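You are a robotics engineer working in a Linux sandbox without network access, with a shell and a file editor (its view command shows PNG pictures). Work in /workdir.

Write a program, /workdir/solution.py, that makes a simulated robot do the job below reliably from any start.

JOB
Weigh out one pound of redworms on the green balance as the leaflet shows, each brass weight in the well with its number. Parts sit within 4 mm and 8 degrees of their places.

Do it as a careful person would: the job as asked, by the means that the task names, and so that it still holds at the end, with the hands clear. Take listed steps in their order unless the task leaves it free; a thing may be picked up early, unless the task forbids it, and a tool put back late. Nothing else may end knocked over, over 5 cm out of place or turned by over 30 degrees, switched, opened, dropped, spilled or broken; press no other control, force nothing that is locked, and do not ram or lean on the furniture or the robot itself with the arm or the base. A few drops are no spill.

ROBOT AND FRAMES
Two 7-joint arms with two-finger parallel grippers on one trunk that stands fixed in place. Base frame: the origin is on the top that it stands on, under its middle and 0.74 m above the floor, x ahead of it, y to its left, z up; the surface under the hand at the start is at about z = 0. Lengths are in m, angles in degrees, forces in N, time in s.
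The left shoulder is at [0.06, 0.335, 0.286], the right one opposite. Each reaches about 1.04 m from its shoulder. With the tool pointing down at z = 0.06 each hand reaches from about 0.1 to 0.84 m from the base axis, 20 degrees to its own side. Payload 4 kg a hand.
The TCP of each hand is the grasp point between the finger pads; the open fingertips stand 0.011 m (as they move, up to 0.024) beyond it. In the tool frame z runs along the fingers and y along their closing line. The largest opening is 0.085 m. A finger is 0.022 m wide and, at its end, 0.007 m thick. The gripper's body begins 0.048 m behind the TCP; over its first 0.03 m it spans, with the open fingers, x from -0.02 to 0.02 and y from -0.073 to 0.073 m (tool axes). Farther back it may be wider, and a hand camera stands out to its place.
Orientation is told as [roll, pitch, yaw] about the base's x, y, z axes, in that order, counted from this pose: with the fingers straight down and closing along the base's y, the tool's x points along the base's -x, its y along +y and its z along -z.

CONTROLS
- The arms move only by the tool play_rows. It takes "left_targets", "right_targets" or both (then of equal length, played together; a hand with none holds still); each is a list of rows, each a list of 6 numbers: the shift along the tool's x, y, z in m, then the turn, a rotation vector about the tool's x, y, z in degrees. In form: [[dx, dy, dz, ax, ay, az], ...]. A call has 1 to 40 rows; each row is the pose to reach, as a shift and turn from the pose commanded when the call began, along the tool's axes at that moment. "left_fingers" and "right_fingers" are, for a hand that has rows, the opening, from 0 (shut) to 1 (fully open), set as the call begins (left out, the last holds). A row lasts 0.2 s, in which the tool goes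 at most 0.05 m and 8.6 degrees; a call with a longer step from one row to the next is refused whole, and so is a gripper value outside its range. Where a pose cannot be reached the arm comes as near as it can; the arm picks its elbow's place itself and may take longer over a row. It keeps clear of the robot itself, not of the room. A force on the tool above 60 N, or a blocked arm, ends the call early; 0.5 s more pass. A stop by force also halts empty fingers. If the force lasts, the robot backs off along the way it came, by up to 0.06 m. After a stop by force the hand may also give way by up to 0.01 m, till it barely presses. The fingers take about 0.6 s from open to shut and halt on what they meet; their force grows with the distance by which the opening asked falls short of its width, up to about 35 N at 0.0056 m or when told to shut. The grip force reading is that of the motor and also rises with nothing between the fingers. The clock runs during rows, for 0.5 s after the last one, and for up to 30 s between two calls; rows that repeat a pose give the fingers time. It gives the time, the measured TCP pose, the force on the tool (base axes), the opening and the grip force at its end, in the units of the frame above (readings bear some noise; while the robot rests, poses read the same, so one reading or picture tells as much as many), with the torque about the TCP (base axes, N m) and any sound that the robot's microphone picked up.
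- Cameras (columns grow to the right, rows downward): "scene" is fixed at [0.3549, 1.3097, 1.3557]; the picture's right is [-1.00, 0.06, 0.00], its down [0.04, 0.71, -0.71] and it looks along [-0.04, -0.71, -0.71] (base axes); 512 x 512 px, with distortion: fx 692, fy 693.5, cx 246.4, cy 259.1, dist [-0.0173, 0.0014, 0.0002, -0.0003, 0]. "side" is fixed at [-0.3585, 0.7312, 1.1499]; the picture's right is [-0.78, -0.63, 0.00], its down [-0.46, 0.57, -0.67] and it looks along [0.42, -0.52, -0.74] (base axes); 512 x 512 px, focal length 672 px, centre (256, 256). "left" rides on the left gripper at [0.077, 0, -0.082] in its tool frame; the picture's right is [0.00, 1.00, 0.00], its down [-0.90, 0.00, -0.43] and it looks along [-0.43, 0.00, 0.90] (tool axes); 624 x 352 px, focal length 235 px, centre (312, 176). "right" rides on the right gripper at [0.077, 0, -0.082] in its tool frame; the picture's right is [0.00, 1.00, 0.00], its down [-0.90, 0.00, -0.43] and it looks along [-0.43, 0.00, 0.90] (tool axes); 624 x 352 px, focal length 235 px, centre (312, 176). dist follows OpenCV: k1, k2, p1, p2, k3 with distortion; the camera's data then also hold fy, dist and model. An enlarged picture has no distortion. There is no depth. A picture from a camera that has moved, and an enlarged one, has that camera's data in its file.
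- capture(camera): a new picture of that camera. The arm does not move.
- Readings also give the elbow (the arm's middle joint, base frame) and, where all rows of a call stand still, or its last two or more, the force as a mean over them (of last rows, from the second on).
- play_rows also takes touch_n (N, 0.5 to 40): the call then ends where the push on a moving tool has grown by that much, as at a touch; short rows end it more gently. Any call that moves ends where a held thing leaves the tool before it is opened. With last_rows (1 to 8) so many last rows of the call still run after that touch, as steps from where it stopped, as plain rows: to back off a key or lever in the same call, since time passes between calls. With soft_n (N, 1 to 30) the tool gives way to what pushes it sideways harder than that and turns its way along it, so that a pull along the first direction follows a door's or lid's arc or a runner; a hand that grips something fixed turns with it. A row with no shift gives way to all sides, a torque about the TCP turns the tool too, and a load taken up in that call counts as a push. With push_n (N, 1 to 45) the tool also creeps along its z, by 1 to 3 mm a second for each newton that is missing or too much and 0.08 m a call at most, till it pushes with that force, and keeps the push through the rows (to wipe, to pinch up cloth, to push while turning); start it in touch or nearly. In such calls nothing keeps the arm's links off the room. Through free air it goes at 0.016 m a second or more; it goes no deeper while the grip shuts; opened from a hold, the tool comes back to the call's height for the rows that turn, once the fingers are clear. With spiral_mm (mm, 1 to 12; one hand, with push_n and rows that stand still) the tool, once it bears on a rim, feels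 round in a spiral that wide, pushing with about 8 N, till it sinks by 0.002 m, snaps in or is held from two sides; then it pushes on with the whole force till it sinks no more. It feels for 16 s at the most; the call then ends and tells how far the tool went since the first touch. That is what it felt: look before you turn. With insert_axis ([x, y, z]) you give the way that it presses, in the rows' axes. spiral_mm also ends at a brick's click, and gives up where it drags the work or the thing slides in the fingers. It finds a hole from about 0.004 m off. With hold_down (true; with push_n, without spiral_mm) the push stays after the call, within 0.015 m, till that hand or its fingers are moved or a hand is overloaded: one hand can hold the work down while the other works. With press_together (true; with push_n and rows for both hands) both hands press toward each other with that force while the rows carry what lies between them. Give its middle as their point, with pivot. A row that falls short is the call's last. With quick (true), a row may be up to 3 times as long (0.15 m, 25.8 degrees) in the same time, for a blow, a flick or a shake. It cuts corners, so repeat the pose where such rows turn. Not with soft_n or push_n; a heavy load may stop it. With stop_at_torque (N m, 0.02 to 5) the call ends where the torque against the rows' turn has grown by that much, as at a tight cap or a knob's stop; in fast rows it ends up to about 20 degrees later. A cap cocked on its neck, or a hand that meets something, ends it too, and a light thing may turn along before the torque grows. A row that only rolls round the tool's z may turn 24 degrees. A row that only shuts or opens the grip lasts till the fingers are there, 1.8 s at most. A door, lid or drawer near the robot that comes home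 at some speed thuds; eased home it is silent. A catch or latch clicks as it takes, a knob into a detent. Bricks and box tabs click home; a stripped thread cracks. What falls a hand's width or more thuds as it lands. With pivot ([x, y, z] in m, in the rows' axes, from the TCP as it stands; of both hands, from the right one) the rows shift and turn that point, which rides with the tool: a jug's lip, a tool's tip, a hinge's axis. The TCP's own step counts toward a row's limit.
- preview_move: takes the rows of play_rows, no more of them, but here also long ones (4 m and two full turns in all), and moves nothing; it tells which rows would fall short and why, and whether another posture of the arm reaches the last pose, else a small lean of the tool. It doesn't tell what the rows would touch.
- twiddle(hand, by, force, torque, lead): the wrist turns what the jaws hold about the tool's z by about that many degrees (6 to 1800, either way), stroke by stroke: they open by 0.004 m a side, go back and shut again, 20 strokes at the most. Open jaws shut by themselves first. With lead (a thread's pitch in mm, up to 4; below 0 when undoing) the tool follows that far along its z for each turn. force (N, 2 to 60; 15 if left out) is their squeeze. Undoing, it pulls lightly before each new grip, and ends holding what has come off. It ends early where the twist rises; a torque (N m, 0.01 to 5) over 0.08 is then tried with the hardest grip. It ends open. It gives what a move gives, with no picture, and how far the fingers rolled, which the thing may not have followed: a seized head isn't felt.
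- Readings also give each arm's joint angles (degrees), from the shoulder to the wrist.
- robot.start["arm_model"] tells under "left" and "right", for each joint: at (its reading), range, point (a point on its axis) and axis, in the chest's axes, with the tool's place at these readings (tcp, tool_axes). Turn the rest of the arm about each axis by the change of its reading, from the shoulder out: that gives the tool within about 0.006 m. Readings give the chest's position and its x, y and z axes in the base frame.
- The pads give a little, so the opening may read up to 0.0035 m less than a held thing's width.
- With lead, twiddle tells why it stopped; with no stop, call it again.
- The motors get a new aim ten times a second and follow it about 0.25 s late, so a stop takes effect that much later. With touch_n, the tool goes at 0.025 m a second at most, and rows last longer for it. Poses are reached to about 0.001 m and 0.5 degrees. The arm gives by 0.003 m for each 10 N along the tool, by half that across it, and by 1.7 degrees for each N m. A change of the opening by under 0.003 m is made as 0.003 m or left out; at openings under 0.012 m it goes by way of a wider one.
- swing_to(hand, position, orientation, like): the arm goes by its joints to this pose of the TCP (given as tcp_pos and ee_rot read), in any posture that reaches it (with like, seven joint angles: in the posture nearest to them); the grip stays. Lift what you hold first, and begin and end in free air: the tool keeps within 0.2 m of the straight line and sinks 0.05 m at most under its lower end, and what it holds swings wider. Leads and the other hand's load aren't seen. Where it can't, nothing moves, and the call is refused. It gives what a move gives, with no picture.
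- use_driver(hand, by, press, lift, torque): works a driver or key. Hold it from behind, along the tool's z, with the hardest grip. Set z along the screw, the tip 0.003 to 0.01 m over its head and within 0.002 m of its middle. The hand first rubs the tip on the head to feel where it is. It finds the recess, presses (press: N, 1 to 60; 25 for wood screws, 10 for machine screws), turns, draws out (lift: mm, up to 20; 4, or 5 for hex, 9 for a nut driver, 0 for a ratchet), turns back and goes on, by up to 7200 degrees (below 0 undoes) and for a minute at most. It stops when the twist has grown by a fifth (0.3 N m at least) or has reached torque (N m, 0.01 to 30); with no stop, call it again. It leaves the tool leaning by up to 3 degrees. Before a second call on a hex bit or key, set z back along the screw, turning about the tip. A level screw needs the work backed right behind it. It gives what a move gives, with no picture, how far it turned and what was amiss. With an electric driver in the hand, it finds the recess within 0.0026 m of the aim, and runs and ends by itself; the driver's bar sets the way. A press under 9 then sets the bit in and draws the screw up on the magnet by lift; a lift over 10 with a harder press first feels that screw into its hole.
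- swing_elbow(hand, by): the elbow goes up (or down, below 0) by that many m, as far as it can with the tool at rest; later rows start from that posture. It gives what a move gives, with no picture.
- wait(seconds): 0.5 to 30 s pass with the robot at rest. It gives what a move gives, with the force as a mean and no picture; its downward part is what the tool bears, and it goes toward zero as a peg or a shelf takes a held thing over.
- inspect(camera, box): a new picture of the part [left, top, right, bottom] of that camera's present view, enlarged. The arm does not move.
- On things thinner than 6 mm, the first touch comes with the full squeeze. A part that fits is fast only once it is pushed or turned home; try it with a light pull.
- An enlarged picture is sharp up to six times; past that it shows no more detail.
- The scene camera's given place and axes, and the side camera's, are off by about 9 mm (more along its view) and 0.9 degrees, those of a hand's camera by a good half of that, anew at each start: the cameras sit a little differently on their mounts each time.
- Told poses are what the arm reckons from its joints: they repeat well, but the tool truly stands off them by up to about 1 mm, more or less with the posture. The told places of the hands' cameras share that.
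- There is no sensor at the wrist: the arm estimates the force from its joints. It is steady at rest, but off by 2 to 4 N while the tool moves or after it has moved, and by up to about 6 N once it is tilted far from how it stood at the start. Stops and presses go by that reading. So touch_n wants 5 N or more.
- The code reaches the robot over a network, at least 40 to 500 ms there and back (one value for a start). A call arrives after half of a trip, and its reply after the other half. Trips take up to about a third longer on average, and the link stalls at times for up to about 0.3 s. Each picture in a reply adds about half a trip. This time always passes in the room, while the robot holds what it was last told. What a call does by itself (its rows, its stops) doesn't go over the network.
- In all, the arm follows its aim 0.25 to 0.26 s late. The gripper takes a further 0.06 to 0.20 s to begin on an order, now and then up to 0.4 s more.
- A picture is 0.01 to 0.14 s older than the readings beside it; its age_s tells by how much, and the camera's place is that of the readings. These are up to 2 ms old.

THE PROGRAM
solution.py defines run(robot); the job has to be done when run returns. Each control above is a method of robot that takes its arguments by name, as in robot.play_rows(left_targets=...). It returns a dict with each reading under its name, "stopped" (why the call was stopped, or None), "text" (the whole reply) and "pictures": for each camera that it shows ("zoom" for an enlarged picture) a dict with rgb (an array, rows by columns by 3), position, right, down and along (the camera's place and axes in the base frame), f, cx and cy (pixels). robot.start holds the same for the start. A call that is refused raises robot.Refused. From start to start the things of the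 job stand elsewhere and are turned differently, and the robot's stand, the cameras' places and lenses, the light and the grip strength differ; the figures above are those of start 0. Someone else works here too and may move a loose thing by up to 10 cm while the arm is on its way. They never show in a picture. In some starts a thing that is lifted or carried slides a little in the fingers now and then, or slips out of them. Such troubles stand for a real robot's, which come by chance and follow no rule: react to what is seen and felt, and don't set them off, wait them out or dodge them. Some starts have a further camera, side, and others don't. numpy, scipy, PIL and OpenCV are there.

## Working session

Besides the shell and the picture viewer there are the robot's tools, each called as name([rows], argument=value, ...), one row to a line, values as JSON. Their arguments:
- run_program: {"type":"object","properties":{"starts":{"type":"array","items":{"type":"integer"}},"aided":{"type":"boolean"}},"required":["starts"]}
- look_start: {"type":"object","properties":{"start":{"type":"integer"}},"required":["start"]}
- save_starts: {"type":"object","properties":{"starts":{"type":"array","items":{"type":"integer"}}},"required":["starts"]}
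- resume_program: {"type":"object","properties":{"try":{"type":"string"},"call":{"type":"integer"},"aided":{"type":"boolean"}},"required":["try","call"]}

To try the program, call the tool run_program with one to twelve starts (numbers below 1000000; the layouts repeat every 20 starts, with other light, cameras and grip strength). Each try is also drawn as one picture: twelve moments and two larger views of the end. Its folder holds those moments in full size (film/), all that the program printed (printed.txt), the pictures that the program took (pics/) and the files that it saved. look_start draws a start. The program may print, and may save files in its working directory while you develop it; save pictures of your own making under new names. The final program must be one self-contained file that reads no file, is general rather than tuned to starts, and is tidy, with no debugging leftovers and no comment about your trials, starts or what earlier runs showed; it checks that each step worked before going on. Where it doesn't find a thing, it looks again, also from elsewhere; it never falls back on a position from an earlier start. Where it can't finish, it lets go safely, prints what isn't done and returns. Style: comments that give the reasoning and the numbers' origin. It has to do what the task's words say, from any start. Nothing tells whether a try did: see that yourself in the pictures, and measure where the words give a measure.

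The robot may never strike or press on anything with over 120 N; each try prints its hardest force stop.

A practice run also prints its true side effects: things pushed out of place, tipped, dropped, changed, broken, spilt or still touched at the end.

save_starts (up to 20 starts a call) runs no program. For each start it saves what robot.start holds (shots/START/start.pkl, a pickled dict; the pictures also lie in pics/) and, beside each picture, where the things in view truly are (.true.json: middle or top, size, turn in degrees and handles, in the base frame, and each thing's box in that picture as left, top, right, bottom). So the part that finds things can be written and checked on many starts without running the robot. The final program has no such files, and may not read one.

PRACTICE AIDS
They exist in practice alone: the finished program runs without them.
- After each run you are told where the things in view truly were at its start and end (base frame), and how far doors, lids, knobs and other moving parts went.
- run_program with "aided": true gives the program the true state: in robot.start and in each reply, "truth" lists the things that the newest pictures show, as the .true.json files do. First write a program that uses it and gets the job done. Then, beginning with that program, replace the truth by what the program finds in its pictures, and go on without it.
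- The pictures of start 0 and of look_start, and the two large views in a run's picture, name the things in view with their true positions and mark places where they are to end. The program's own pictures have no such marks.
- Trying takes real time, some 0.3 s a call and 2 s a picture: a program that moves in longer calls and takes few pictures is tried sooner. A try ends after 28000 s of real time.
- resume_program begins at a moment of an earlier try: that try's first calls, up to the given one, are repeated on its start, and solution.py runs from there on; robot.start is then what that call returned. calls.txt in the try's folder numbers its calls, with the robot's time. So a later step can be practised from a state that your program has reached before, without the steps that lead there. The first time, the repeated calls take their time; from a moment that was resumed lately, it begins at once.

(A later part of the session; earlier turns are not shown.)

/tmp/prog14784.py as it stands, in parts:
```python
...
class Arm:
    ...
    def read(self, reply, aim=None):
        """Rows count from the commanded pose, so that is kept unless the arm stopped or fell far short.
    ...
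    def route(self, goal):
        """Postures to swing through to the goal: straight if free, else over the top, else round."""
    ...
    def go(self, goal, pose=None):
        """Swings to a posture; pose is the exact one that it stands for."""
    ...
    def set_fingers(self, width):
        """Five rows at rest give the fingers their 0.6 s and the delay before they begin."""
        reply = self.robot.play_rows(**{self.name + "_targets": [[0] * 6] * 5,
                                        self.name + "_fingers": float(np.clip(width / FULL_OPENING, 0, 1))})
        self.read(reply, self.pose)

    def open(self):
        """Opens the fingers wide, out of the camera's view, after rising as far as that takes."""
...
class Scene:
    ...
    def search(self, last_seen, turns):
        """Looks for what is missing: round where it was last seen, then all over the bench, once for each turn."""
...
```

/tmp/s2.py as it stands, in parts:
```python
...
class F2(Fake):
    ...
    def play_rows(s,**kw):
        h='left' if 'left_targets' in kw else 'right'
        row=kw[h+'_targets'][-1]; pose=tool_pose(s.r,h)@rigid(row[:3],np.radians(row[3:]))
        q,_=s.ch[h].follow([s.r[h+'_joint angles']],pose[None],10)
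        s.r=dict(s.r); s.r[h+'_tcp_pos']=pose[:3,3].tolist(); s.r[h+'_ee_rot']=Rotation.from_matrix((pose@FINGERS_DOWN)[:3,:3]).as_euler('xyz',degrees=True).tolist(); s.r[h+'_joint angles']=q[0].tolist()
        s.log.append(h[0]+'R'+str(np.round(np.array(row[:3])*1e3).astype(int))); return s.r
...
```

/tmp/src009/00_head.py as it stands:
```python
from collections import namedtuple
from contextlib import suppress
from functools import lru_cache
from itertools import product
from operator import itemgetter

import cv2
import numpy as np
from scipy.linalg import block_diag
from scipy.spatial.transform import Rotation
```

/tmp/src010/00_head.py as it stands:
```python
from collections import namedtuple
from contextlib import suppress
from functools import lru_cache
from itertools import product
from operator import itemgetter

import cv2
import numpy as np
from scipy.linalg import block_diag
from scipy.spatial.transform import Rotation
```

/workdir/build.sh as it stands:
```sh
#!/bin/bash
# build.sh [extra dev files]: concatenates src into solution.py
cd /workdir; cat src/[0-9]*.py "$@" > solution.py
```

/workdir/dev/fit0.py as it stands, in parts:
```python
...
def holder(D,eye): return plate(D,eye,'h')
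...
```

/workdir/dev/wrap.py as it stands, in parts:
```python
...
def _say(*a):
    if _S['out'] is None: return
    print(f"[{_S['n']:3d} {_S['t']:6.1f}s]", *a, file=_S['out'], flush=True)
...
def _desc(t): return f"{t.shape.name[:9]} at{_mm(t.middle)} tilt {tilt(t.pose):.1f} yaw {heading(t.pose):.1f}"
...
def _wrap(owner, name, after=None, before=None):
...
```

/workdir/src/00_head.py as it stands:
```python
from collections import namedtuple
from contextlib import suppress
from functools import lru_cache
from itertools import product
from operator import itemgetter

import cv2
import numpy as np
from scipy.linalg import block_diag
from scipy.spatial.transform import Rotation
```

```bash
cd /workdir; grep -v "refit ok" runs/011_start19/diag.txt | head -70 | cut -c1-230
```

```text
[  4  788.7s] PLAN (22s) None
[  7  825.2s]    rows right 5 {'right_fingers': 0.812} tcp (262.0,-100.8,136.6) F [2.0, 0.5, -0.1] w 0.0688 g 0.1
[  8  828.8s]    rows right 7 {'touch_n': 7} tcp (262.2,-103.6,65.3) F [1.6, 0.3, 0.7] w 0.0688 g 0.0
[  9  830.8s]    rows right 5 {'right_fingers': 0.0} tcp (261.8,-103.6,65.6) F [1.6, 0.8, 0.8] w 0.0551 g 30.6
[ 10  833.7s]    rows right 11 {} tcp (263.4,-102.6,150.7) F [1.8, 0.8, -3.1] w 0.0551 g 30.3
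[ 11  833.7s] gauge 0.72 cup of re at(263.9,-101.3,126.8) tilt 1.3 yaw 0.1 slid (0.5,0.2,-0.3) [-0.3  0.6 -0. ] lag (-1.1,0.4,0.4)  | err(-0.1,-0.3,0.8) true tilt 1 yaw -176.0
[ 15  840.7s] gauge 0.78 cup of re at(481.1,-134.6,122.7) tilt 0.2 yaw -29.9 slid (0.2,0.1,-0.1) [-0.   0.1  0. ] lag (-1.5,0.5,0.1)  | err(-0.9,0.4,0.7) true tilt 1 yaw 154.0
[ 16  845.3s]    rows right 8 {'touch_n': 7} tcp (479.4,-137.3,65.7) F [1.1, 1.7, 2.5] w 0.0551 g 30.8
[ 17  847.3s]    rows right 5 {'right_fingers': 0.731} tcp (479.1,-137.6,64.4) F [0.7, 1.3, 0.0] w 0.0626 g 0.0
[ 18  849.8s]    rows right 9 {} tcp (479.5,-136.9,134.6) F [1.8, 0.5, -2.0] w 0.0626 g 0.1
[ 19  851.7s]    rows right 5 {'right_fingers': 1.0} tcp (479.5,-136.9,134.2) F [1.5, 0.4, -2.5] w 0.0853 g 0.0
[ 21  862.6s] PLAN (17s) None
[ 24  883.9s]    rows right 5 {'right_fingers': 0.812} tcp (362.6,-95.5,136.5) F [1.3, -1.6, -0.1] w 0.0691 g 0.0
[ 25  887.3s]    rows right 7 {'touch_n': 7} tcp (362.5,-96.5,67.6) F [0.9, 0.7, -0.3] w 0.0691 g 0.1
[ 26  889.4s]    rows right 5 {'right_fingers': 0.0} tcp (362.3,-96.4,67.9) F [1.4, 0.6, -0.5] w 0.0547 g 30.8
[ 27  891.8s] STOPPED play_rows stopped in row 10 (right hand): the held thing left the tool; the commanded pose is now the measured one
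[ 27  891.8s]    rows right 11 {} tcp (362.4,-97.0,139.7) F [1.9, 0.8, -1.2] w 0.0032 g 2.0
[ 27  891.8s] SETBACK the cup of redworms slipped out of the fingers ['cup of redworms'] @ ['make_room', 'carry_out', 'take', 'move', 'read']
[ 28  894.9s]    rows right 8 {} tcp (362.3,-97.4,200.3) F [0.6, 0.4, -1.6] w 0.0 g 24.0
[ 29  897.4s]    rows right 5 {'right_fingers': 1.0} tcp (362.4,-97.4,200.0) F [0.4, 0.4, -1.6] w 0.0853 g 0.0
[ 39  923.4s] identify 0.92 cup of re at(363.3,-95.4,43.5) tilt 0.1 yaw 0.0 views [37, 39] | err(1.3,0.6,2.5) true tilt 0 yaw 123.0
[ 41  938.7s] PLAN (17s) None
[ 44  959.6s]    rows right 5 {'right_fingers': 0.812} tcp (362.7,-95.5,136.6) F [2.8, -0.6, 0.5] w 0.0691 g 0.0
[ 45  963.1s]    rows right 6 {'touch_n': 7} tcp (362.8,-96.9,67.4) F [1.9, -0.6, 1.0] w 0.0691 g 0.0
[ 46  965.1s]    rows right 5 {'right_fingers': 0.0} tcp (362.6,-96.7,67.7) F [1.4, -0.1, 0.2] w 0.0544 g 30.5
[ 47  968.0s]    rows right 11 {} tcp (363.2,-97.4,152.5) F [1.9, 0.0, -3.4] w 0.0544 g 31.2
[ 48  968.0s] gauge 0.79 cup of re at(363.7,-96.5,127.9) tilt 0.2 yaw 0.2 slid (-0.7,-0.0,0.6) [ 0.2 -0.2  0.1] lag (-1.2,0.3,-0.1)  | err(0.7,0.5,1.9) true tilt 0 yaw 123.0
[ 52  974.3s] gauge 0.72 cup of re at(380.8,-115.2,122.3) tilt 0.1 yaw 0.2 slid (-0.3,-0.0,0.2) [ 0.1 -0.1 -0. ] lag (-1.2,-0.1,-0.1)  | err(0.8,0.8,1.3) true tilt 0 yaw 123.0
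[ 53  979.6s]    rows right 8 {'touch_n': 7} tcp (380.0,-116.0,66.1) F [0.9, 0.0, -1.4] w 0.0544 g 30.5
[ 54  981.6s]    rows right 5 {'right_fingers': 0.729} tcp (379.4,-116.4,65.2) F [0.7, -0.1, -0.5] w 0.0623 g 0.0
[ 55  984.1s]    rows right 9 {} tcp (379.7,-116.1,135.9) F [1.1, 0.1, -1.2] w 0.0623 g 0.1
[ 56  986.1s]    rows right 5 {'right_fingers': 1.0} tcp (379.4,-116.4,135.5) F [1.2, -0.2, -0.3] w 0.0853 g 0.0
[ 58  996.4s] PLAN (15s) None
[ 63 1022.0s]    rows right 5 {'right_fingers': 0.0} tcp (315.5,-64.3,108.3) F [1.6, -0.6, 1.2] w 0.0 g 25.2
[ 64 1025.5s]    rows right 6 {'touch_n': 7} tcp (317.6,-43.2,41.9) F [2.8, -0.4, 2.5] w 0.0 g 25.4
[ 65 1029.0s]    rows right 6 {'touch_n': 10} tcp (246.3,-42.6,42.4) F [3.6, -0.1, 1.7] w 0.0 g 24.7
[ 66 1031.5s]    rows right 9 {} tcp (242.1,-64.2,109.9) F [1.7, 0.1, -0.3] w 0.0 g 24.7
[ 66 1031.5s] SETBACK the 2 oz weight had to be pushed, and may have rolled on ['2 oz weight'] @ ['make_room']
[ 67 1033.8s]    rows right 5 {'right_fingers': 1.0} tcp (242.1,-64.1,109.5) F [1.5, 0.0, -0.5] w 0.0853 g 0.1
[ 79 1069.7s] identify 0.81 2 oz weig at(230.1,-27.9,10.0) tilt 99.7 yaw -40.8 views [77, 79] | err(1.1,0.1,0.0) true tilt 100 yaw -1.0
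[ 81 1086.1s] PLAN (14s) None
[ 85 1107.1s]    rows right 5 {'right_fingers': 0.812} tcp (140.6,-77.0,126.3) F [1.7, 0.8, -1.7] w 0.0691 g 0.0
[ 86 1110.5s]    rows right 7 {'touch_n': 7} tcp (145.9,-96.0,59.3) F [0.1, 0.9, -0.7] w 0.0691 g 0.0
[ 87 1112.4s]    rows right 5 {'right_fingers': 0.0} tcp (145.9,-95.8,59.7) F [0.1, 0.7, -0.5] w 0.0547 g 30.2
[ 88 1115.2s]    rows right 11 {} tcp (141.5,-78.2,141.8) F [1.7, 0.4, -2.4] w 0.0547 g 30.7
[ 89 1115.2s] gauge 0.79 cup of re at(142.1,-77.8,116.2) tilt 0.1 yaw -0.6 slid (-0.4,0.1,0.7) [0.3 0.1 0.3] lag (-0.7,-0.6,0.1)  | err(1.1,0.2,2.2) true tilt 0 yaw -142.0
[ 93 1123.8s] gauge 0.79 cup of re at(400.8,-255.7,122.1) tilt 0.1 yaw -59.9 slid (-0.2,-0.0,0.5) [ 0.1  0.1 -0.1] lag (-1.2,0.0,0.2)  | err(-0.2,0.3,1.1) true tilt 0 yaw 159.0
[ 94 1128.4s] STOPPED play_rows stopped in row 8 (right hand): the force on the tool changed by as much as was asked; the commanded pose now lies on the row's line, as far along as the tool got
[ 94 1128.4s]    rows right 8 {'touch_n': 7} tcp (399.3,-256.2,68.6) F [0.8, 1.1, -0.3] w 0.0547 g 30.8
[ 95 1130.3s]    rows right 5 {'right_fingers': 0.729} tcp (399.3,-256.2,68.6) F [0.7, 1.0, -0.5] w 0.0626 g 0.1
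[ 96 1132.8s]    rows right 9 {} tcp (412.4,-242.6,136.9) F [1.5, 0.8, -2.7] w 0.0626 g 0.1
[ 97 1134.6s]    rows right 5 {'right_fingers': 1.0} tcp (412.5,-242.7,136.7) F [1.6, 0.8, -2.6] w 0.0853 g 0.0
[ 99 1144.9s] PLAN (14s) None
[104 1175.7s]    rows right 5 {'right_fingers': 0.0} tcp (290.5,-51.0,102.7) F [2.2, 1.0, 3.2] w 0.0 g 24.7
[105 1179.2s]    rows right 6 {'touch_n': 7} tcp (262.8,-27.7,43.1) F [3.6, -0.1, 2.0] w 0.0 g 24.6
[106 1182.7s]    rows right 6 {'touch_n': 10} tcp (197.3,-51.8,45.1) F [4.5, -0.2, 6.4] w 0.0 g 24.9
[107 1185.2s]    rows right 9 {} tcp (221.9,-76.2,104.0) F [3.6, 0.1, -1.0] w 0.0 g 25.5
[107 1185.2s] SETBACK the 2 oz weight had to be pushed, and may have rolled on ['2 oz weight'] @ ['make_room']
[108 1187.5s]    rows right 5 {'right_fingers': 1.0} tcp (222.1,-75.9,103.9) F [3.6, 0.0, -0.8] w 0.0853 g 0.0
[119 1218.4s] identify 0.79 2 oz weig at(179.0,-38.7,9.6) tilt 100.3 yaw -63.3 views [117, 119] | err(-0.0,0.3,-0.4) true tilt 100 yaw 15.0
[121 1234.9s] PLAN (16s) left 2 oz weig at(179.0,-38.7,10.2) tilt 100.3 yaw 107.2 cost 10.83 hold lean 120 z -1 w 22 open 36 final False goal(476.8,309.9,21.6)
[126 1253.9s]    rows left 5 {'left_fingers': 0.42} tcp (189.4,-72.9,98.3) F [-0.7, -0.6, -1.7] w 0.036 g 0.0
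[127 1257.4s]    rows left 6 {'touch_n': 7} tcp (182.6,-49.9,31.9) F [-2.4, -0.8, -1.3] w 0.036 g 0.1
[128 1259.5s]    rows left 5 {'left_fingers': 0.0} tcp (182.6,-49.9,32.1) F [-2.1, -0.9, -1.2] w 0.0216 g 30.9
[129 1262.4s]    rows left 11 {} tcp (189.9,-72.2,113.4) F [-2.2, 0.5, -2.3] w 0.0216 g 30.7
[130 1262.4s] gauge 0.89 2 oz weig at(186.3,-61.5,92.0) tilt 100.3 yaw 110.5 slid (0.2,-0.5,-0.7) [ 0.3  0.  -0.7] lag (0.1,-0.8,0.1)  | err(0.3,-0.5,1.0) true tilt 100 yaw 15.0
[135 1271.5s] gauge 0.88 2 oz weig at(480.1,323.6,99.1) tilt 100.5 yaw -68.6 slid (0.0,0.0,0.0) [-0.   0.1 -0. ] lag (0.5,0.0,-0.0)  | err(0.1,-0.4,0.1) true tilt 100 yaw -165.0
[136 1276.3s] STOPPED play_rows stopped in row 7 (left hand): the force on the tool changed by as much as was asked; the commanded pose now lies on the row's line, as far along as the tool got
[136 1276.3s]    rows left 7 {'touch_n': 7} tcp (476.7,336.9,40.9) F [-2.3, 0.1, -0.3] w 0.0216 g 30.7
[137 1278.2s]    rows left 5 {'left_fingers': 0.338} tcp (477.5,336.3,41.0) F [-2.0, 1.0, -2.0] w 0.0288 g 0.0
```

View /workdir/runs/011_start19/film.png

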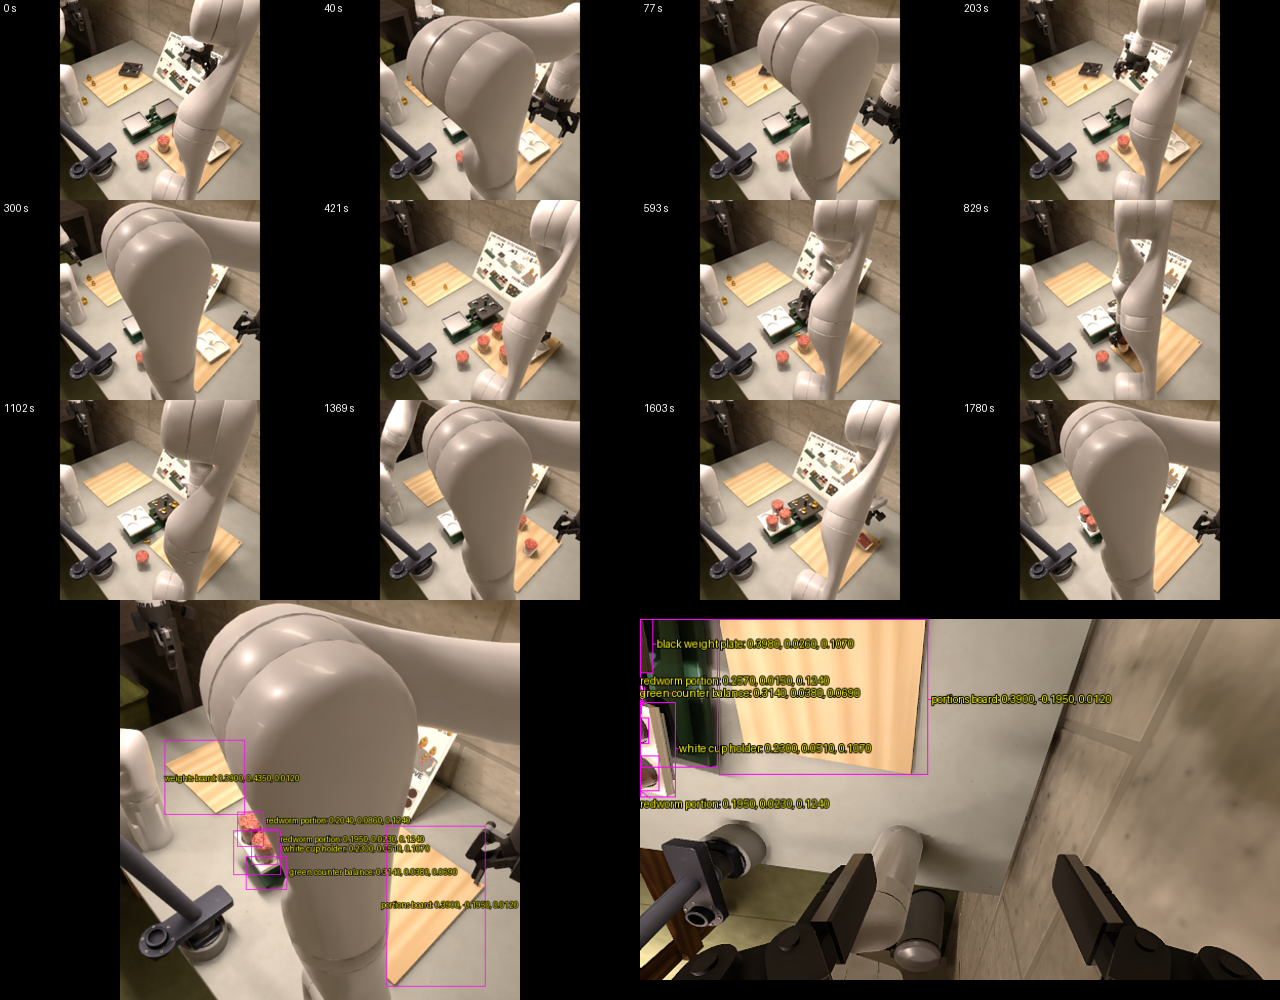

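```bash
cd /workdir && grep -h -B2 "slipped out" runs/009_*/diag.txt runs/01[01]_*/diag.txt | grep "STOPPED\|SETBACK" | cut -c1-200 | sed 's/the commanded pose.*//' | head -70; grep -h "gauge" runs/009_*/diag.txt runs/01[01]_*/diag.txt | python3 -c "
import sys,re,numpy as np
for l in sys.stdin:
    m=re.search(r'slid \(([^)]*)\) \[([^]]*)\]',l)
    a=np.array(m[1].split(','),float); b=np.array(m[2].split(),float)
    if np.linalg.norm(a)>2.5 or np.linalg.norm(b)>4: print(l[:170].strip())
"
```

```text
[221  700.7s] STOPPED swing_to stopped (left hand): the held thing left the tool; 
[221  700.7s] SETBACK the 4 oz weight slipped out of the fingers ['4 oz weight'] @ ['carry_out', 'put', 'go', 'swing', 'read']
[244  785.0s] STOPPED swing_to stopped (left hand): the held thing left the tool; 
[244  785.0s] SETBACK the 4 oz weight slipped out of the fingers ['4 oz weight'] @ ['carry_out', 'put', 'go', 'swing', 'read']
[287  905.6s] STOPPED swing_to stopped (right hand): the held thing left the tool; 
[287  905.6s] SETBACK the cup of redworms slipped out of the fingers ['cup of redworms'] @ ['carry_out', 'put', 'go', 'swing', 'read']
[396 1172.0s] STOPPED swing_to stopped (right hand): the held thing left the tool; 
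[396 1172.0s] SETBACK the cup of redworms slipped out of the fingers ['cup of redworms'] @ ['carry_out', 'put', 'go', 'swing', 'read']
[438 1303.6s] STOPPED swing_to stopped (right hand): the held thing left the tool; 
[438 1303.6s] SETBACK the cup of redworms slipped out of the fingers ['cup of redworms'] @ ['carry_out', 'put', 'go', 'swing', 'read']
[340  924.8s] STOPPED swing_to stopped (right hand): the held thing left the tool; 
[340  924.8s] SETBACK the cup of redworms slipped out of the fingers ['cup of redworms'] @ ['carry_out', 'put', 'go', 'swing', 'read']
[179  521.6s] STOPPED play_rows stopped in row 7 (left hand): the held thing left the tool; 
[179  521.6s] SETBACK the 8 oz weight slipped out of the fingers ['8 oz weight'] @ ['carry_out', 'take', 'move', 'read']
[197  584.1s] STOPPED swing_to stopped (left hand): the held thing left the tool; 
[197  584.1s] SETBACK the 4 oz weight slipped out of the fingers ['4 oz weight'] @ ['carry_out', 'put', 'go', 'swing', 'read']
[333  866.1s] STOPPED swing_to stopped (right hand): the held thing left the tool; 
[333  866.1s] SETBACK the cup of redworms slipped out of the fingers ['cup of redworms'] @ ['carry_out', 'put', 'go', 'swing', 'read']
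[175  549.6s] STOPPED play_rows stopped in row 5 (left hand): the held thing left the tool; 
[175  549.6s] SETBACK the 8 oz weight slipped out of the fingers ['8 oz weight'] @ ['carry_out', 'take', 'move', 'read']
[251  697.4s] STOPPED swing_to stopped (right hand): the held thing left the tool; 
[251  697.4s] SETBACK the cup of redworms slipped out of the fingers ['cup of redworms'] @ ['carry_out', 'put', 'go', 'swing', 'read']
[405 1076.9s] STOPPED play_rows stopped in row 10 (right hand): the held thing left the tool; 
[405 1076.9s] SETBACK the cup of redworms slipped out of the fingers ['cup of redworms'] @ ['carry_out', 'take', 'move', 'read']
[177  516.5s] STOPPED swing_to stopped (left hand): the held thing left the tool; 
[177  516.5s] SETBACK the 8 oz weight slipped out of the fingers ['8 oz weight'] @ ['carry_out', 'put', 'go', 'swing', 'read']
[177  519.5s] STOPPED swing_to stopped (left hand): the held thing left the tool; 
[177  519.5s] SETBACK the 2 oz weight slipped out of the fingers ['2 oz weight'] @ ['carry_out', 'put', 'go', 'swing', 'read']
[217  604.0s] STOPPED swing_to stopped (left hand): the held thing left the tool; 
[217  604.0s] SETBACK the 4 oz weight slipped out of the fingers ['4 oz weight'] @ ['carry_out', 'put', 'go', 'swing', 'read']
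[440 1338.4s] STOPPED play_rows stopped in row 11 (left hand): the held thing left the tool; 
[440 1338.4s] SETBACK the black weight plate slipped out of the fingers ['black weight plate'] @ ['carry_out', 'take', 'move', 'read']
[561 1705.9s] STOPPED play_rows stopped in row 6 (left hand): the held thing left the tool; 
[561 1705.9s] SETBACK the black weight plate slipped out of the fingers ['black weight plate'] @ ['carry_out', 'take', 'move', 'read']
[646 1960.9s] STOPPED play_rows stopped in row 6 (left hand): the held thing left the tool; 
[646 1960.9s] SETBACK the black weight plate slipped out of the fingers ['black weight plate'] @ ['carry_out', 'take', 'move', 'read']
[154  475.9s] STOPPED swing_to stopped (left hand): the held thing left the tool; 
[154  475.9s] SETBACK the 2 oz weight slipped out of the fingers ['2 oz weight'] @ ['carry_out', 'put', 'go', 'swing', 'read']
[186  548.3s] STOPPED play_rows stopped in row 8 (left hand): the held thing left the tool; 
[186  548.3s] SETBACK the 8 oz weight slipped out of the fingers ['8 oz weight'] @ ['carry_out', 'take', 'move', 'read']
[371  994.0s] STOPPED swing_to stopped (right hand): the held thing left the tool; 
[371  994.0s] SETBACK the cup of redworms slipped out of the fingers ['cup of redworms'] @ ['carry_out', 'put', 'go', 'swing', 'read']
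[458 1323.2s] STOPPED swing_to stopped (right hand): the held thing left the tool; 
[458 1323.2s] SETBACK the cup of redworms slipped out of the fingers ['cup of redworms'] @ ['carry_out', 'put', 'go', 'swing', 'read']
[197  582.1s] STOPPED swing_to stopped (left hand): the held thing left the tool; 
[197  582.1s] SETBACK the 4 oz weight slipped out of the fingers ['4 oz weight'] @ ['carry_out', 'put', 'go', 'swing', 'read']
[378 1141.4s] STOPPED swing_to stopped (right hand): the held thing left the tool; 
[378 1141.4s] SETBACK the cup of redworms slipped out of the fingers ['cup of redworms'] @ ['carry_out', 'put', 'go', 'swing', 'read']
[ 27  891.8s] STOPPED play_rows stopped in row 10 (right hand): the held thing left the tool; 
[ 27  891.8s] SETBACK the cup of redworms slipped out of the fingers ['cup of redworms'] @ ['make_room', 'carry_out', 'take', 'move', 'read']
[262 1527.3s] STOPPED swing_to stopped (right hand): the held thing left the tool; 
[262 1527.3s] SETBACK the cup of redworms slipped out of the fingers ['cup of redworms'] @ ['carry_out', 'put', 'go', 'swing', 'read']
[244  668.5s] gauge slid (-2.8,-0.2,-2.4) [ 0.2 -5.2  0.2] lag (0.7,0.2,0.5)
[246  670.9s] gauge slid (2.8,0.2,2.4) [-0.3  5.1  0.5] lag (0.3,0.8,-0.1)
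[336  836.6s] gauge slid (1.3,0.3,-2.7) [-0.3 -0.3 -0.1] lag (0.7,1.1,-0.2)
[375 1120.2s] gauge slid (-0.7,0.1,-2.8) [ 0.2  0.  -0.2] lag (-1.8,-0.1,0.0)
[114  394.8s] gauge slid (-0.0,0.1,5.4) [0.1 0.3 0.1] lag (0.2,-0.2,-0.2)
[397  988.6s] gauge slid (1.6,-0.5,-2.9) [-0.2 -0.5  0.4] lag (1.6,-0.3,-0.6)
[242  688.5s] gauge slid (2.0,-0.0,3.1) [ 0.2  0.2 -0.1] lag (0.1,0.6,-0.3)
[247  695.0s] gauge slid (1.4,-0.2,2.9) [-0.3  0.7 -0.4] lag (-0.1,0.8,-0.4)
[110  410.3s] gauge slid (0.2,-0.1,7.1) [-0.   0.1 -0. ] lag (0.0,0.2,-0.3)
[218  656.4s] gauge slid (1.3,0.0,3.1) [0.3 1.  0.3] lag (-1.1,-0.1,-0.6)
[350  955.0s] gauge slid (-3.4,-0.5,-2.2) [ 0.4  0.4 -0.7] lag (0.3,-0.4,-1.2)
[190  569.5s] gauge slid (-0.2,-0.2,2.8) [-0.2  1.1 -0.9] lag (-0.8,-0.5,0.2)
[426 1131.1s] gauge slid (-1.7,0.7,3.1) [-0.4  0.  -1.1] lag (-0.4,1.8,0.2)
[311  772.7s] gauge slid (-2.3,-0.1,1.9) [-0.  -0.9  1.8] lag (-1.9,-1.4,-0.3)
[322  785.9s] gauge slid (1.9,0.4,-1.7) [-0.5  0.8  1. ] lag (-1.5,-1.5,-0.5)
[107  382.7s] gauge slid (0.0,0.2,6.7) [ 0.2  0.4 -2.1] lag (1.7,-0.2,0.5)
[203  570.5s] gauge slid (1.8,-0.2,-1.8) [ 0.3  1.5 -0.2] lag (-0.6,-0.0,0.4)
[281  790.1s] gauge slid (0.9,-0.4,-0.3) [-0.6  4.4  0.3] lag (-0.2,0.4,0.0)
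[104  374.5s] gauge slid (-0.0,0.1,7.0) [-0.2  0.4 -0. ] lag (0.1,-1.1,-0.4)
[234  707.7s] gauge slid (-1.8,0.1,1.9) [-0.4 -3.3  0.5] lag (-0.1,-0.6,1.2)
[118  409.4s] gauge slid (0.2,0.0,4.5) [-0.2 -0.2 -1.9] lag (0.7,-0.7,-0.6)
[246  669.4s] gauge slid (1.8,0.2,-1.8) [-0.3  1.9  0.9] lag (1.2,0.4,0.6)
[495 1453.6s] gauge slid (-11.8,-0.8,0.4) [ -0.2 -23.4   1.2] lag (-1.4,-0.8,1.0)
[499 1462.7s] gauge slid (11.2,-0.1,0.7) [ 0.3 20.8 -0.7] lag (-2.0,-1.5,0.4)
[107  394.9s] gauge slid (-0.1,-0.1,5.5) [ 0.  -0.1  0. ] lag (0.1,0.3,0.1)
[241  701.0s] gauge slid (1.5,0.0,-2.2) [-0.2 -2.2 -0.2] lag (-0.3,0.4,0.6)
[244  705.0s] gauge slid (-2.6,-0.3,2.6) [ 0.4 -1.9 -0.3] lag (-1.1,1.1,2.9)
[268  713.4s] gauge slid (-1.9,0.1,1.7) [-0.6 -1.7  0.9] lag (0.1,0.9,1.4)
[202  591.4s] gauge slid (1.8,0.1,-1.9) [-0.6  1.2 -1.5] lag (-0.9,0.4,1.0)
[239  693.7s] gauge slid (1.4,0.1,-2.6) [-0.2 -0.4 -0.4] lag (-0.5,-0.3,0.5)
```

```bash
cd /workdir && python3 - <<'EOF'
s=open('src/00_head.py').read()
doc='''"""Weighs out one pound of redworms on the green balance, in the leaflet's order.

The black plate goes on the left pan and the white holder on the right one; then the
8, 4, 2 and 2 oz weights go into their wells, and the four cups of worms into the holder.

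Only the two hand cameras are used. Every part has a model of its edges, which is fitted
to enlarged pictures; fitting the flat parts from many sides also tells how the cameras
sit on their mounts. Each part is measured just before it is taken, again in the fingers
and just above its place, and once more after it is let go. A part that lies on its side
is first stood up at a free spot; one that slips or is moved is searched for and taken anew.

Lengths are in metres and angles in degrees. A pose is a 4 x 4 matrix in the base frame.
"""
'''
if not s.startswith('"""'): open('src/00_head.py','w').write(doc+s)
EOF
cat > dev/stress.py <<'EOF'

# ---- dev only: drops things on purpose, to exercise the recovery ----
_D = dict(rng=None, left=4, at=None)
def _b(scene, plan):
    if _D['rng'] is None: _D['rng'] = np.random.default_rng(int(abs(plan.arm.robot.start['left_tcp_pos'][0]) * 1e4 + 1e4 * plan.arm.robot.start['pictures']['left']['rgb'][::50, ::50].sum()))
    r = _D['rng']; _D['at'] = r.uniform(0.15, 1.0) if _D['left'] and r.random() < (0.33 if plan.thing.shape.round else 0.08) else None
_wrap(None, 'put', None, _b)
_route = Arm.route
def _go(self, goal, pose=None, _go=Arm.go):
    if self.held and _D['at']:
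        share, _D['at'] = _D['at'], None; _D['left'] -= 1
        way = np.array([self.q, *self.route(goal)]); s = np.r_[0, np.cumsum(np.abs(np.diff(way, axis=0)).max(1) + 1e-6)]
        stop = np.array([np.interp(share * s[-1], s, way[:, j]) for j in range(7)])
        try: _go(self, stop)
        except NoWay: return _go(self, goal, pose)
        _say('DROP', _desc(self.held))
        self.robot.play_rows(**{self.name + '_targets': [[0] * 6] * 3, self.name + '_fingers': min(1, (self.width + .012) / .085)})
        self.set_fingers(0)
        _say('still held', self.width)
    return _go(self, goal, pose)
Arm.go = _go
EOF
./build.sh dev/wrap.py dev/stress.py && python3 -c "import solution" && df -h /workdir | tail -1 && du -sh runs
```

```text
/dev/vda        252G  6.4G   75G   8% /
4.5G	runs
```

run_program(starts=[30,37,38,20,21,22,24,25,28,29,33,35], aided=true)

```text
start 30: the program ran to its end; ended at 2147 s after 644 calls; force stops 0; side effects: ounces was dropped, not set down; ounces was dropped, not set down; picture: runs/012_start30/film.png
truly, at the start (base frame, m): green counter balance middle [0.338, 0.046, 0.069], turned 42.0 degrees; black weight plate middle [0.366, 0.306, 0.04], turned 105.0 degrees; white cup holder middle [0.477, -0.325, 0.041], turned 105.0 degrees; eight ounce weight middle [0.272, 0.515, 0.031], turned 150.0 degrees; four ounce weight middle [0.192, 0.496, 0.027], turned 147.0 degrees; two ounce weight middle [0.162, 0.33, 0.024], turned -59.0 degrees; two ounce weight middle [0.533, 0.433, 0.01], turned -85.0 degrees; redworm portion middle [0.31, -0.142, 0.041], turned 59.0 degrees; redworm portion middle [0.155, -0.376, 0.038], turned -7.0 degrees; redworm portion middle [0.116, -0.241, 0.026],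 turned -94.0 degrees; redworm portion middle [0.262, -0.37, 0.041], turned -54.0 degrees; right pan carrier middle [0.401, 0.102, 0.072], turned to 0.0 degrees (shut -5.0, open 5.0); balance beam middle [0.338, 0.046, 0.046], turned to -0.0 degrees (shut -2.0, open 2.0); leaflet middle [0.627, 0.083, 0.133], turned -90.0 degrees; portions board middle [0.34, -0.245, 0.012], turned -90.0 degrees; left pan carrier middle [0.275, -0.011, 0.072], turned to 0.0 degrees (shut -5.0, open 5.0)
truly, at the end (base frame, m): green counter balance middle [0.338, 0.046, 0.069], turned 42.0 degrees; black weight plate middle [0.275, -0.011, 0.107], turned 42.0 degrees; white cup holder middle [0.401, 0.102, 0.107], turned 132.0 degrees; eight ounce weight middle [0.229, -0.008, 0.114], turned 42.0 degrees; four ounce weight middle [0.276, 0.033, 0.11], turned -163.0 degrees; two ounce weight middle [0.32, -0.014, 0.107], turned 13.0 degrees; two ounce weight middle [0.273, -0.056, 0.107], turned -148.0 degrees; redworm portion middle [0.356, 0.104, 0.124], turned 26.0 degrees; redworm portion middle [0.404, 0.147, 0.124], turned -24.0 degrees; redworm portion middle [0.446, 0.1, 0.124], turned 39.0 degrees; redworm portion middle [0.4, 0.057, 0.124], turned -87.0 degrees; weights board middle [0.329, 0.395, 0.012], turned -93.0 degrees; portions board middle [0.34, -0.245, 0.012], turned -90.0 degrees
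truly, parts that move: right pan carrier turns from -5 (shut) to 5 (open) degrees: 0 at the start, -1.6 to 2.2 on the way, 0.1 at the end; balance beam turns from -2 (shut) to 2 (open) degrees: -0 at the start, -2.2 to 1.6 on the way, -0.1 at the end; left pan carrier turns from -5 (shut) to 5 (open) degrees: 0 at the start, -1.6 to 2.2 on the way, 0.1 at the end
Setback: the 4 oz weight slipped out of the fingers.
Setback: the 2 oz weight slipped out of the fingers.
Setback: the 2 oz weight slipped out of the fingers.
Setback: the 2 oz weight slipped out of the fingers.
Setback: the 2 oz weight had to be pushed, and may have rolled on.
One pound of redworms is weighed out.
calls 644 time 2147 cpu 911

start 37: the simulator could not run this start; take another

start 38: the simulator could not run this start; take another

start 20: the simulator could not run this start; take another

start 21: the simulator could not run this start; take another

start 22: the simulator could not run this start; take another

start 24: the simulator could not run this start; take another

start 25: the program ran to its end; ended at 4239 s after 1243 calls; force stops 0; side effects: none; picture: runs/012_start25/film.png
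truly, at the start (base frame, m): green counter balance middle [0.416, 0.194, 0.069], turned 22.0 degrees; black weight plate middle [0.419, 0.662, 0.04], turned 79.0 degrees; white cup holder middle [0.459, -0.234, 0.04], turned 8.0 degrees; eight ounce weight middle [0.251, 0.644, 0.031], turned -61.0 degrees; four ounce weight middle [0.258, 0.579, 0.027], turned 135.0 degrees; two ounce weight middle [0.104, 0.427, 0.015], turned -35.0 degrees; two ounce weight middle [0.521, 0.579, 0.024], turned 82.0 degrees; redworm portion middle [0.493, 0.036, 0.041], turned -62.0 degrees; redworm portion middle [0.2, 0.042, 0.037], turned -174.0 degrees; redworm portion middle [0.122, -0.064, 0.032], turned 169.0 degrees; redworm portion middle [0.27, -0.205, 0.041], turned 100.0 degrees; left pan carrier middle [0.338, 0.161, 0.072], turned to 0.0 degrees (shut -5.0, open 5.0); portions board middle [0.39, -0.095, 0.012], turned -90.0 degrees; balance beam middle [0.416, 0.194, 0.046], turned to -0.0 degrees (shut -2.0, open 2.0); right pan carrier middle [0.495, 0.226, 0.072], turned to 0.0 degrees (shut -5.0, open 5.0); weights board middle [0.39, 0.557, 0.012], turned -91.0 degrees
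truly, at the end (base frame, m): green counter balance middle [0.416, 0.194, 0.069], turned 22.0 degrees; black weight plate middle [0.338, 0.161, 0.104], turned 22.0 degrees; white cup holder middle [0.495, 0.226, 0.11], turned -68.0 degrees; eight ounce weight middle [0.297, 0.178, 0.11], turned -145.0 degrees; four ounce weight middle [0.355, 0.203, 0.107], turned 46.0 degrees; two ounce weight middle [0.379, 0.144, 0.104], turned -73.0 degrees; two ounce weight middle [0.32, 0.121, 0.104], turned -135.0 degrees; redworm portion middle [0.512, 0.267, 0.127], turned -48.0 degrees; redworm portion middle [0.46, -0.07, 0.041], turned 128.0 degrees; redworm portion middle [0.453, 0.242, 0.127], turned 86.0 degrees; redworm portion middle [0.476, 0.184, 0.127], turned -27.0 degrees; weights board middle [0.39, 0.557, 0.012], turned -91.0 degrees; portions board middle [0.39, -0.095, 0.012], turned -90.0 degrees
truly, parts that move: left pan carrier turns from -5 (shut) to 5 (open) degrees: 0 at the start, -2.1 to 2.2 on the way, 2.2 at the end; balance beam turns from -2 (shut) to 2 (open) degrees: -0 at the start, -2.2 to 2.1 on the way, -2.2 at the end; right pan carrier turns from -5 (shut) to 5 (open) degrees: 0 at the start, -2.1 to 2.2 on the way, 2.2 at the end
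Setback: the 2 oz weight slipped out of the fingers.
Setback: the 4 oz weight slipped out of the fingers.
Setback: the fingers did not close on the 2 oz weight as they should.
Setback: the cup of redworms slipped out of the fingers.
Setback: the cup of redworms slipped out of the fingers.
Setback: the hand was stopped short of the cup of redworms.
Setback: nothing that is due can be found and taken.
Setback: the cup of redworms has shifted.
Setback: the hand was stopped short of the cup of redworms.
Not done: placing the cup of redworms, the last check.
calls 1243 time 4239 cpu 1463

start 28: the simulator could not run this start; take another

start 29: the simulator could not run this start; take another

start 33: the simulator could not run this start; take another

start 35: the simulator could not run this start; take another
```

```bash
cd /workdir; free -m; nproc; for d in runs/012_* runs/010_start10 runs/010_start17; do echo "== $d: $(ls $d | tr '\n' ' ')"; stat -c '%y' $d/diag.txt; tail -n 2 $d/diag.txt | cut -c1-170; done; dmesg 2>/dev/null | tail -5
```

```text
               total        used        free      shared  buff/cache   available
Mem:            3984         299        3762          13          93        3685
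Swap:              0           0           0
2
== runs/012_start20: diag.txt pics printed.txt rec.pkl solution.py 
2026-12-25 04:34:50.657574424 +0000
[287  908.0s] identify 0.78 8 oz weig at(213.2,86.6,18.2) tilt 119.0 yaw 67.4 views [285, 287] | err(0.2,-0.4,1.2) true tilt 119 yaw -156.0
[287  908.0s] PLAN (47s) left 4 oz weig at(212.4,460.3,26.8) tilt 0.0 yaw 0.0 cost 0.95 hold lean 15 z 49 w 16 open 30 final True goal(368.1,11.4,91.8)
== runs/012_start21: diag.txt pics printed.txt rec.pkl solution.py 
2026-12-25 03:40:42.817574424 +0000
[298  962.7s]    rows left 5 {'left_fingers': 0.0} tcp (472.1,315.2,180.3) F [1.2, -1.6, -1.6] w 0.0 g 31.7
[298  962.7s] SETBACK the 2 oz weight slipped out of the fingers ['2 oz weight'] @ ['carry_out', 'put', '_go', 'set_fingers', 'read']
== runs/012_start22: diag.txt pics printed.txt rec.pkl solution.py 
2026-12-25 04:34:53.661574424 +0000
[257  835.9s] refit ok  0.77 4 oz weig at(354.6,100.5,106.6) tilt 1.3 yaw -48.8 moved(0.2,0.1,-0.0) 1.3deg views [257] | err(-0.4,0.5,-0.4) true tilt 0 yaw -15.0
[257  835.9s] PLAN (45s) left 8 oz weig at(209.8,324.4,26.3) tilt 23.4 yaw 0.7 cost 3.33 hold lean 45 z 54 w 16 open 30 final True goal(300.8,135.4,89.0)
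== runs/012_start24: diag.txt pics printed.txt rec.pkl solution.py 
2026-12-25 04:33:38.149574424 +0000
[303 1012.7s] identify 0.08 2 oz weig at(233.9,101.3,44.7) tilt 150.6 yaw -140.0 views [301, 303] | err(-149.1,-157.7,-59.3) true tilt 0 yaw -59.0
[305 1024.6s] identify 0.04 2 oz weig at(278.4,100.7,39.1) tilt 22.3 yaw 51.5 views [301, 303, 305] | err(-104.6,-158.3,-64.9) true tilt 0 yaw -59.0
== runs/012_start25: calls.txt diag.txt film film.png fits.pkl pics printed.txt rec.pkl solution.py 
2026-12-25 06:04:18.373574424 +0000
[1240 4233.4s]    rows right 5 {'right_fingers': 1.0} tcp (415.1,-42.8,106.0) F [0.1, 2.6, -0.1] w 0.0851 g 0.1
[1241 4233.4s] refit ok  0.85 cup of re at(461.5,-70.4,39.4) tilt 179.0 yaw -76.2 moved(0.6,-1.3,-0.9) 0.9deg views [1241] | err(1.5,-0.4,-1.6) true tilt 180 yaw 128.0
== runs/012_start28: diag.txt pics printed.txt rec.pkl solution.py 
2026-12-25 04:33:12.841574424 +0000
[330 1005.9s]    rows right 11 {} tcp (496.7,-192.2,152.6) F [2.0, -0.7, -1.7] w 0.0547 g 31.6
[331 1005.9s] gauge 0.80 cup of re at(497.9,-190.7,128.1) tilt 0.1 yaw -0.5 slid (0.2,0.3,0.4) [ 0.3 -0.1  0.7] lag (-1.3,0.6,-0.2)  | err(-0.1,1.3,2.1) true tilt 0 yaw 4
== runs/012_start29: diag.txt pics printed.txt rec.pkl solution.py 
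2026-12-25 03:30:12.205574424 +0000
[253  880.8s]    rows left 5 {'left_fingers': 1.0} tcp (345.3,381.0,244.6) F [-1.5, -0.6, 0.7] w 0.0851 g 0.0
[264  919.1s] identify 0.80 4 oz weig at(330.4,380.4,26.8) tilt 0.7 yaw -0.0 views [262, 264] | err(-0.6,0.4,-0.2) true tilt 0 yaw 80.0
== runs/012_start30: calls.txt diag.txt film film.png fits.pkl pics printed.txt rec.pkl solution.py 
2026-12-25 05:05:32.253574424 +0000
[641 2131.4s] refit ok  0.75 cup of re at(400.3,56.4,126.5) tilt 0.2 yaw -32.9 moved(0.2,0.2,-0.1) 0.2deg views [636, 641] | err(0.3,-0.6,2.5) true tilt 0 yaw -87.0
[641 2131.4s] refit ok  0.84 cup of re at(446.6,99.1,126.3) tilt 0.5 yaw -168.3 moved(-0.5,0.0,-0.3) 0.5deg views [636, 641] | err(0.6,-0.9,2.3) true tilt 0 yaw 39.0
== runs/012_start33: diag.txt pics printed.txt rec.pkl solution.py 
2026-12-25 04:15:08.013574424 +0000
[305  987.5s]    rows right 11 {} tcp (375.7,-128.7,152.3) F [-1.9, -1.0, 0.5] w 0.0552 g 31.8
[306  987.5s] gauge 0.82 cup of re at(376.7,-127.4,127.7) tilt 0.0 yaw -0.0 slid (0.2,0.2,0.4) [ 0.1 -0.3  0.3] lag (-0.9,0.2,0.1)  | err(-0.3,0.6,1.7) true tilt 0 yaw 91
== runs/012_start35: diag.txt pics printed.txt rec.pkl solution.py 
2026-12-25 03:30:25.377574424 +0000
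[279  884.0s]    rows left 7 {} tcp (403.1,76.2,246.9) F [-0.4, 1.5, 2.5] w 0.0 g 20.2
[280  886.3s]    rows left 5 {'left_fingers': 1.0} tcp (403.3,76.4,247.1) F [-1.6, 2.4, 3.1] w 0.0852 g 0.0
== runs/012_start37: diag.txt pics printed.txt rec.pkl solution.py 
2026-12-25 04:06:44.761574424 +0000
[308 1031.5s]    rows left 11 {} tcp (231.8,348.5,110.0) F [-0.9, -0.9, -3.6] w 0.0277 g 41.2
[309 1031.5s] gauge 0.82 4 oz weig at(222.0,348.1,90.8) tilt 90.6 yaw -117.8 slid (0.7,-1.0,0.1) [ 0.6 -0.3 -0.6] lag (-0.7,-0.6,0.5)  | err(1.0,0.1,1.8) true tilt 91 yaw
== runs/012_start38: diag.txt pics printed.txt rec.pkl solution.py 
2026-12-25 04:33:13.929574424 +0000
[303  902.6s] gauge 0.78 8 oz weig at(57.1,146.4,96.4) tilt 1.2 yaw 1.1 slid (-1.0,-0.5,0.7) [ 1.4  0.1 -0.4] lag (0.4,-0.5,0.9)  | err(0.1,-2.6,-1.6) true tilt 0 yaw 105
[306  909.1s] gauge 0.74 8 oz weig at(169.6,48.4,190.9) tilt 0.1 yaw 44.3 slid (-0.0,-0.1,0.1) [0.1 0.  0. ] lag (0.6,-0.2,0.7)  | err(1.6,-1.6,-1.1) true tilt 2 yaw 148.
== runs/010_start10: diag.txt pics printed.txt rec.pkl solution.py 
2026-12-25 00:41:50.705574424 +0000
[245  707.2s]    rows left 6 {'touch_n': 7} tcp (453.6,337.9,33.7) F [-0.4, -1.8, 0.9] w 0.0294 g 0.1
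[246  718.7s]    rows left 5 {'left_fingers': 0.0} tcp (453.6,337.9,33.7) F [-0.3, -2.0, 1.2] w 0.016 g 39.9
== runs/010_start17: diag.txt pics printed.txt rec.pkl solution.py 
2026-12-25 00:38:32.405574424 +0000
[272  748.3s] refit ok  0.94 white cup at(427.1,193.0,111.3) tilt 0.0 yaw 21.3 moved(-0.0,0.1,0.1) 0.1deg views [272] | err(0.1,-0.0,1.3) true tilt 0 yaw -69.0
[273  748.3s] refit ok  0.95 cup of re at(386.4,211.0,129.7) tilt 0.1 yaw 21.4 moved(0.4,-0.3,-0.2) 0.1deg views [273] | err(0.4,0.0,2.7) true tilt 0 yaw -76.0
```

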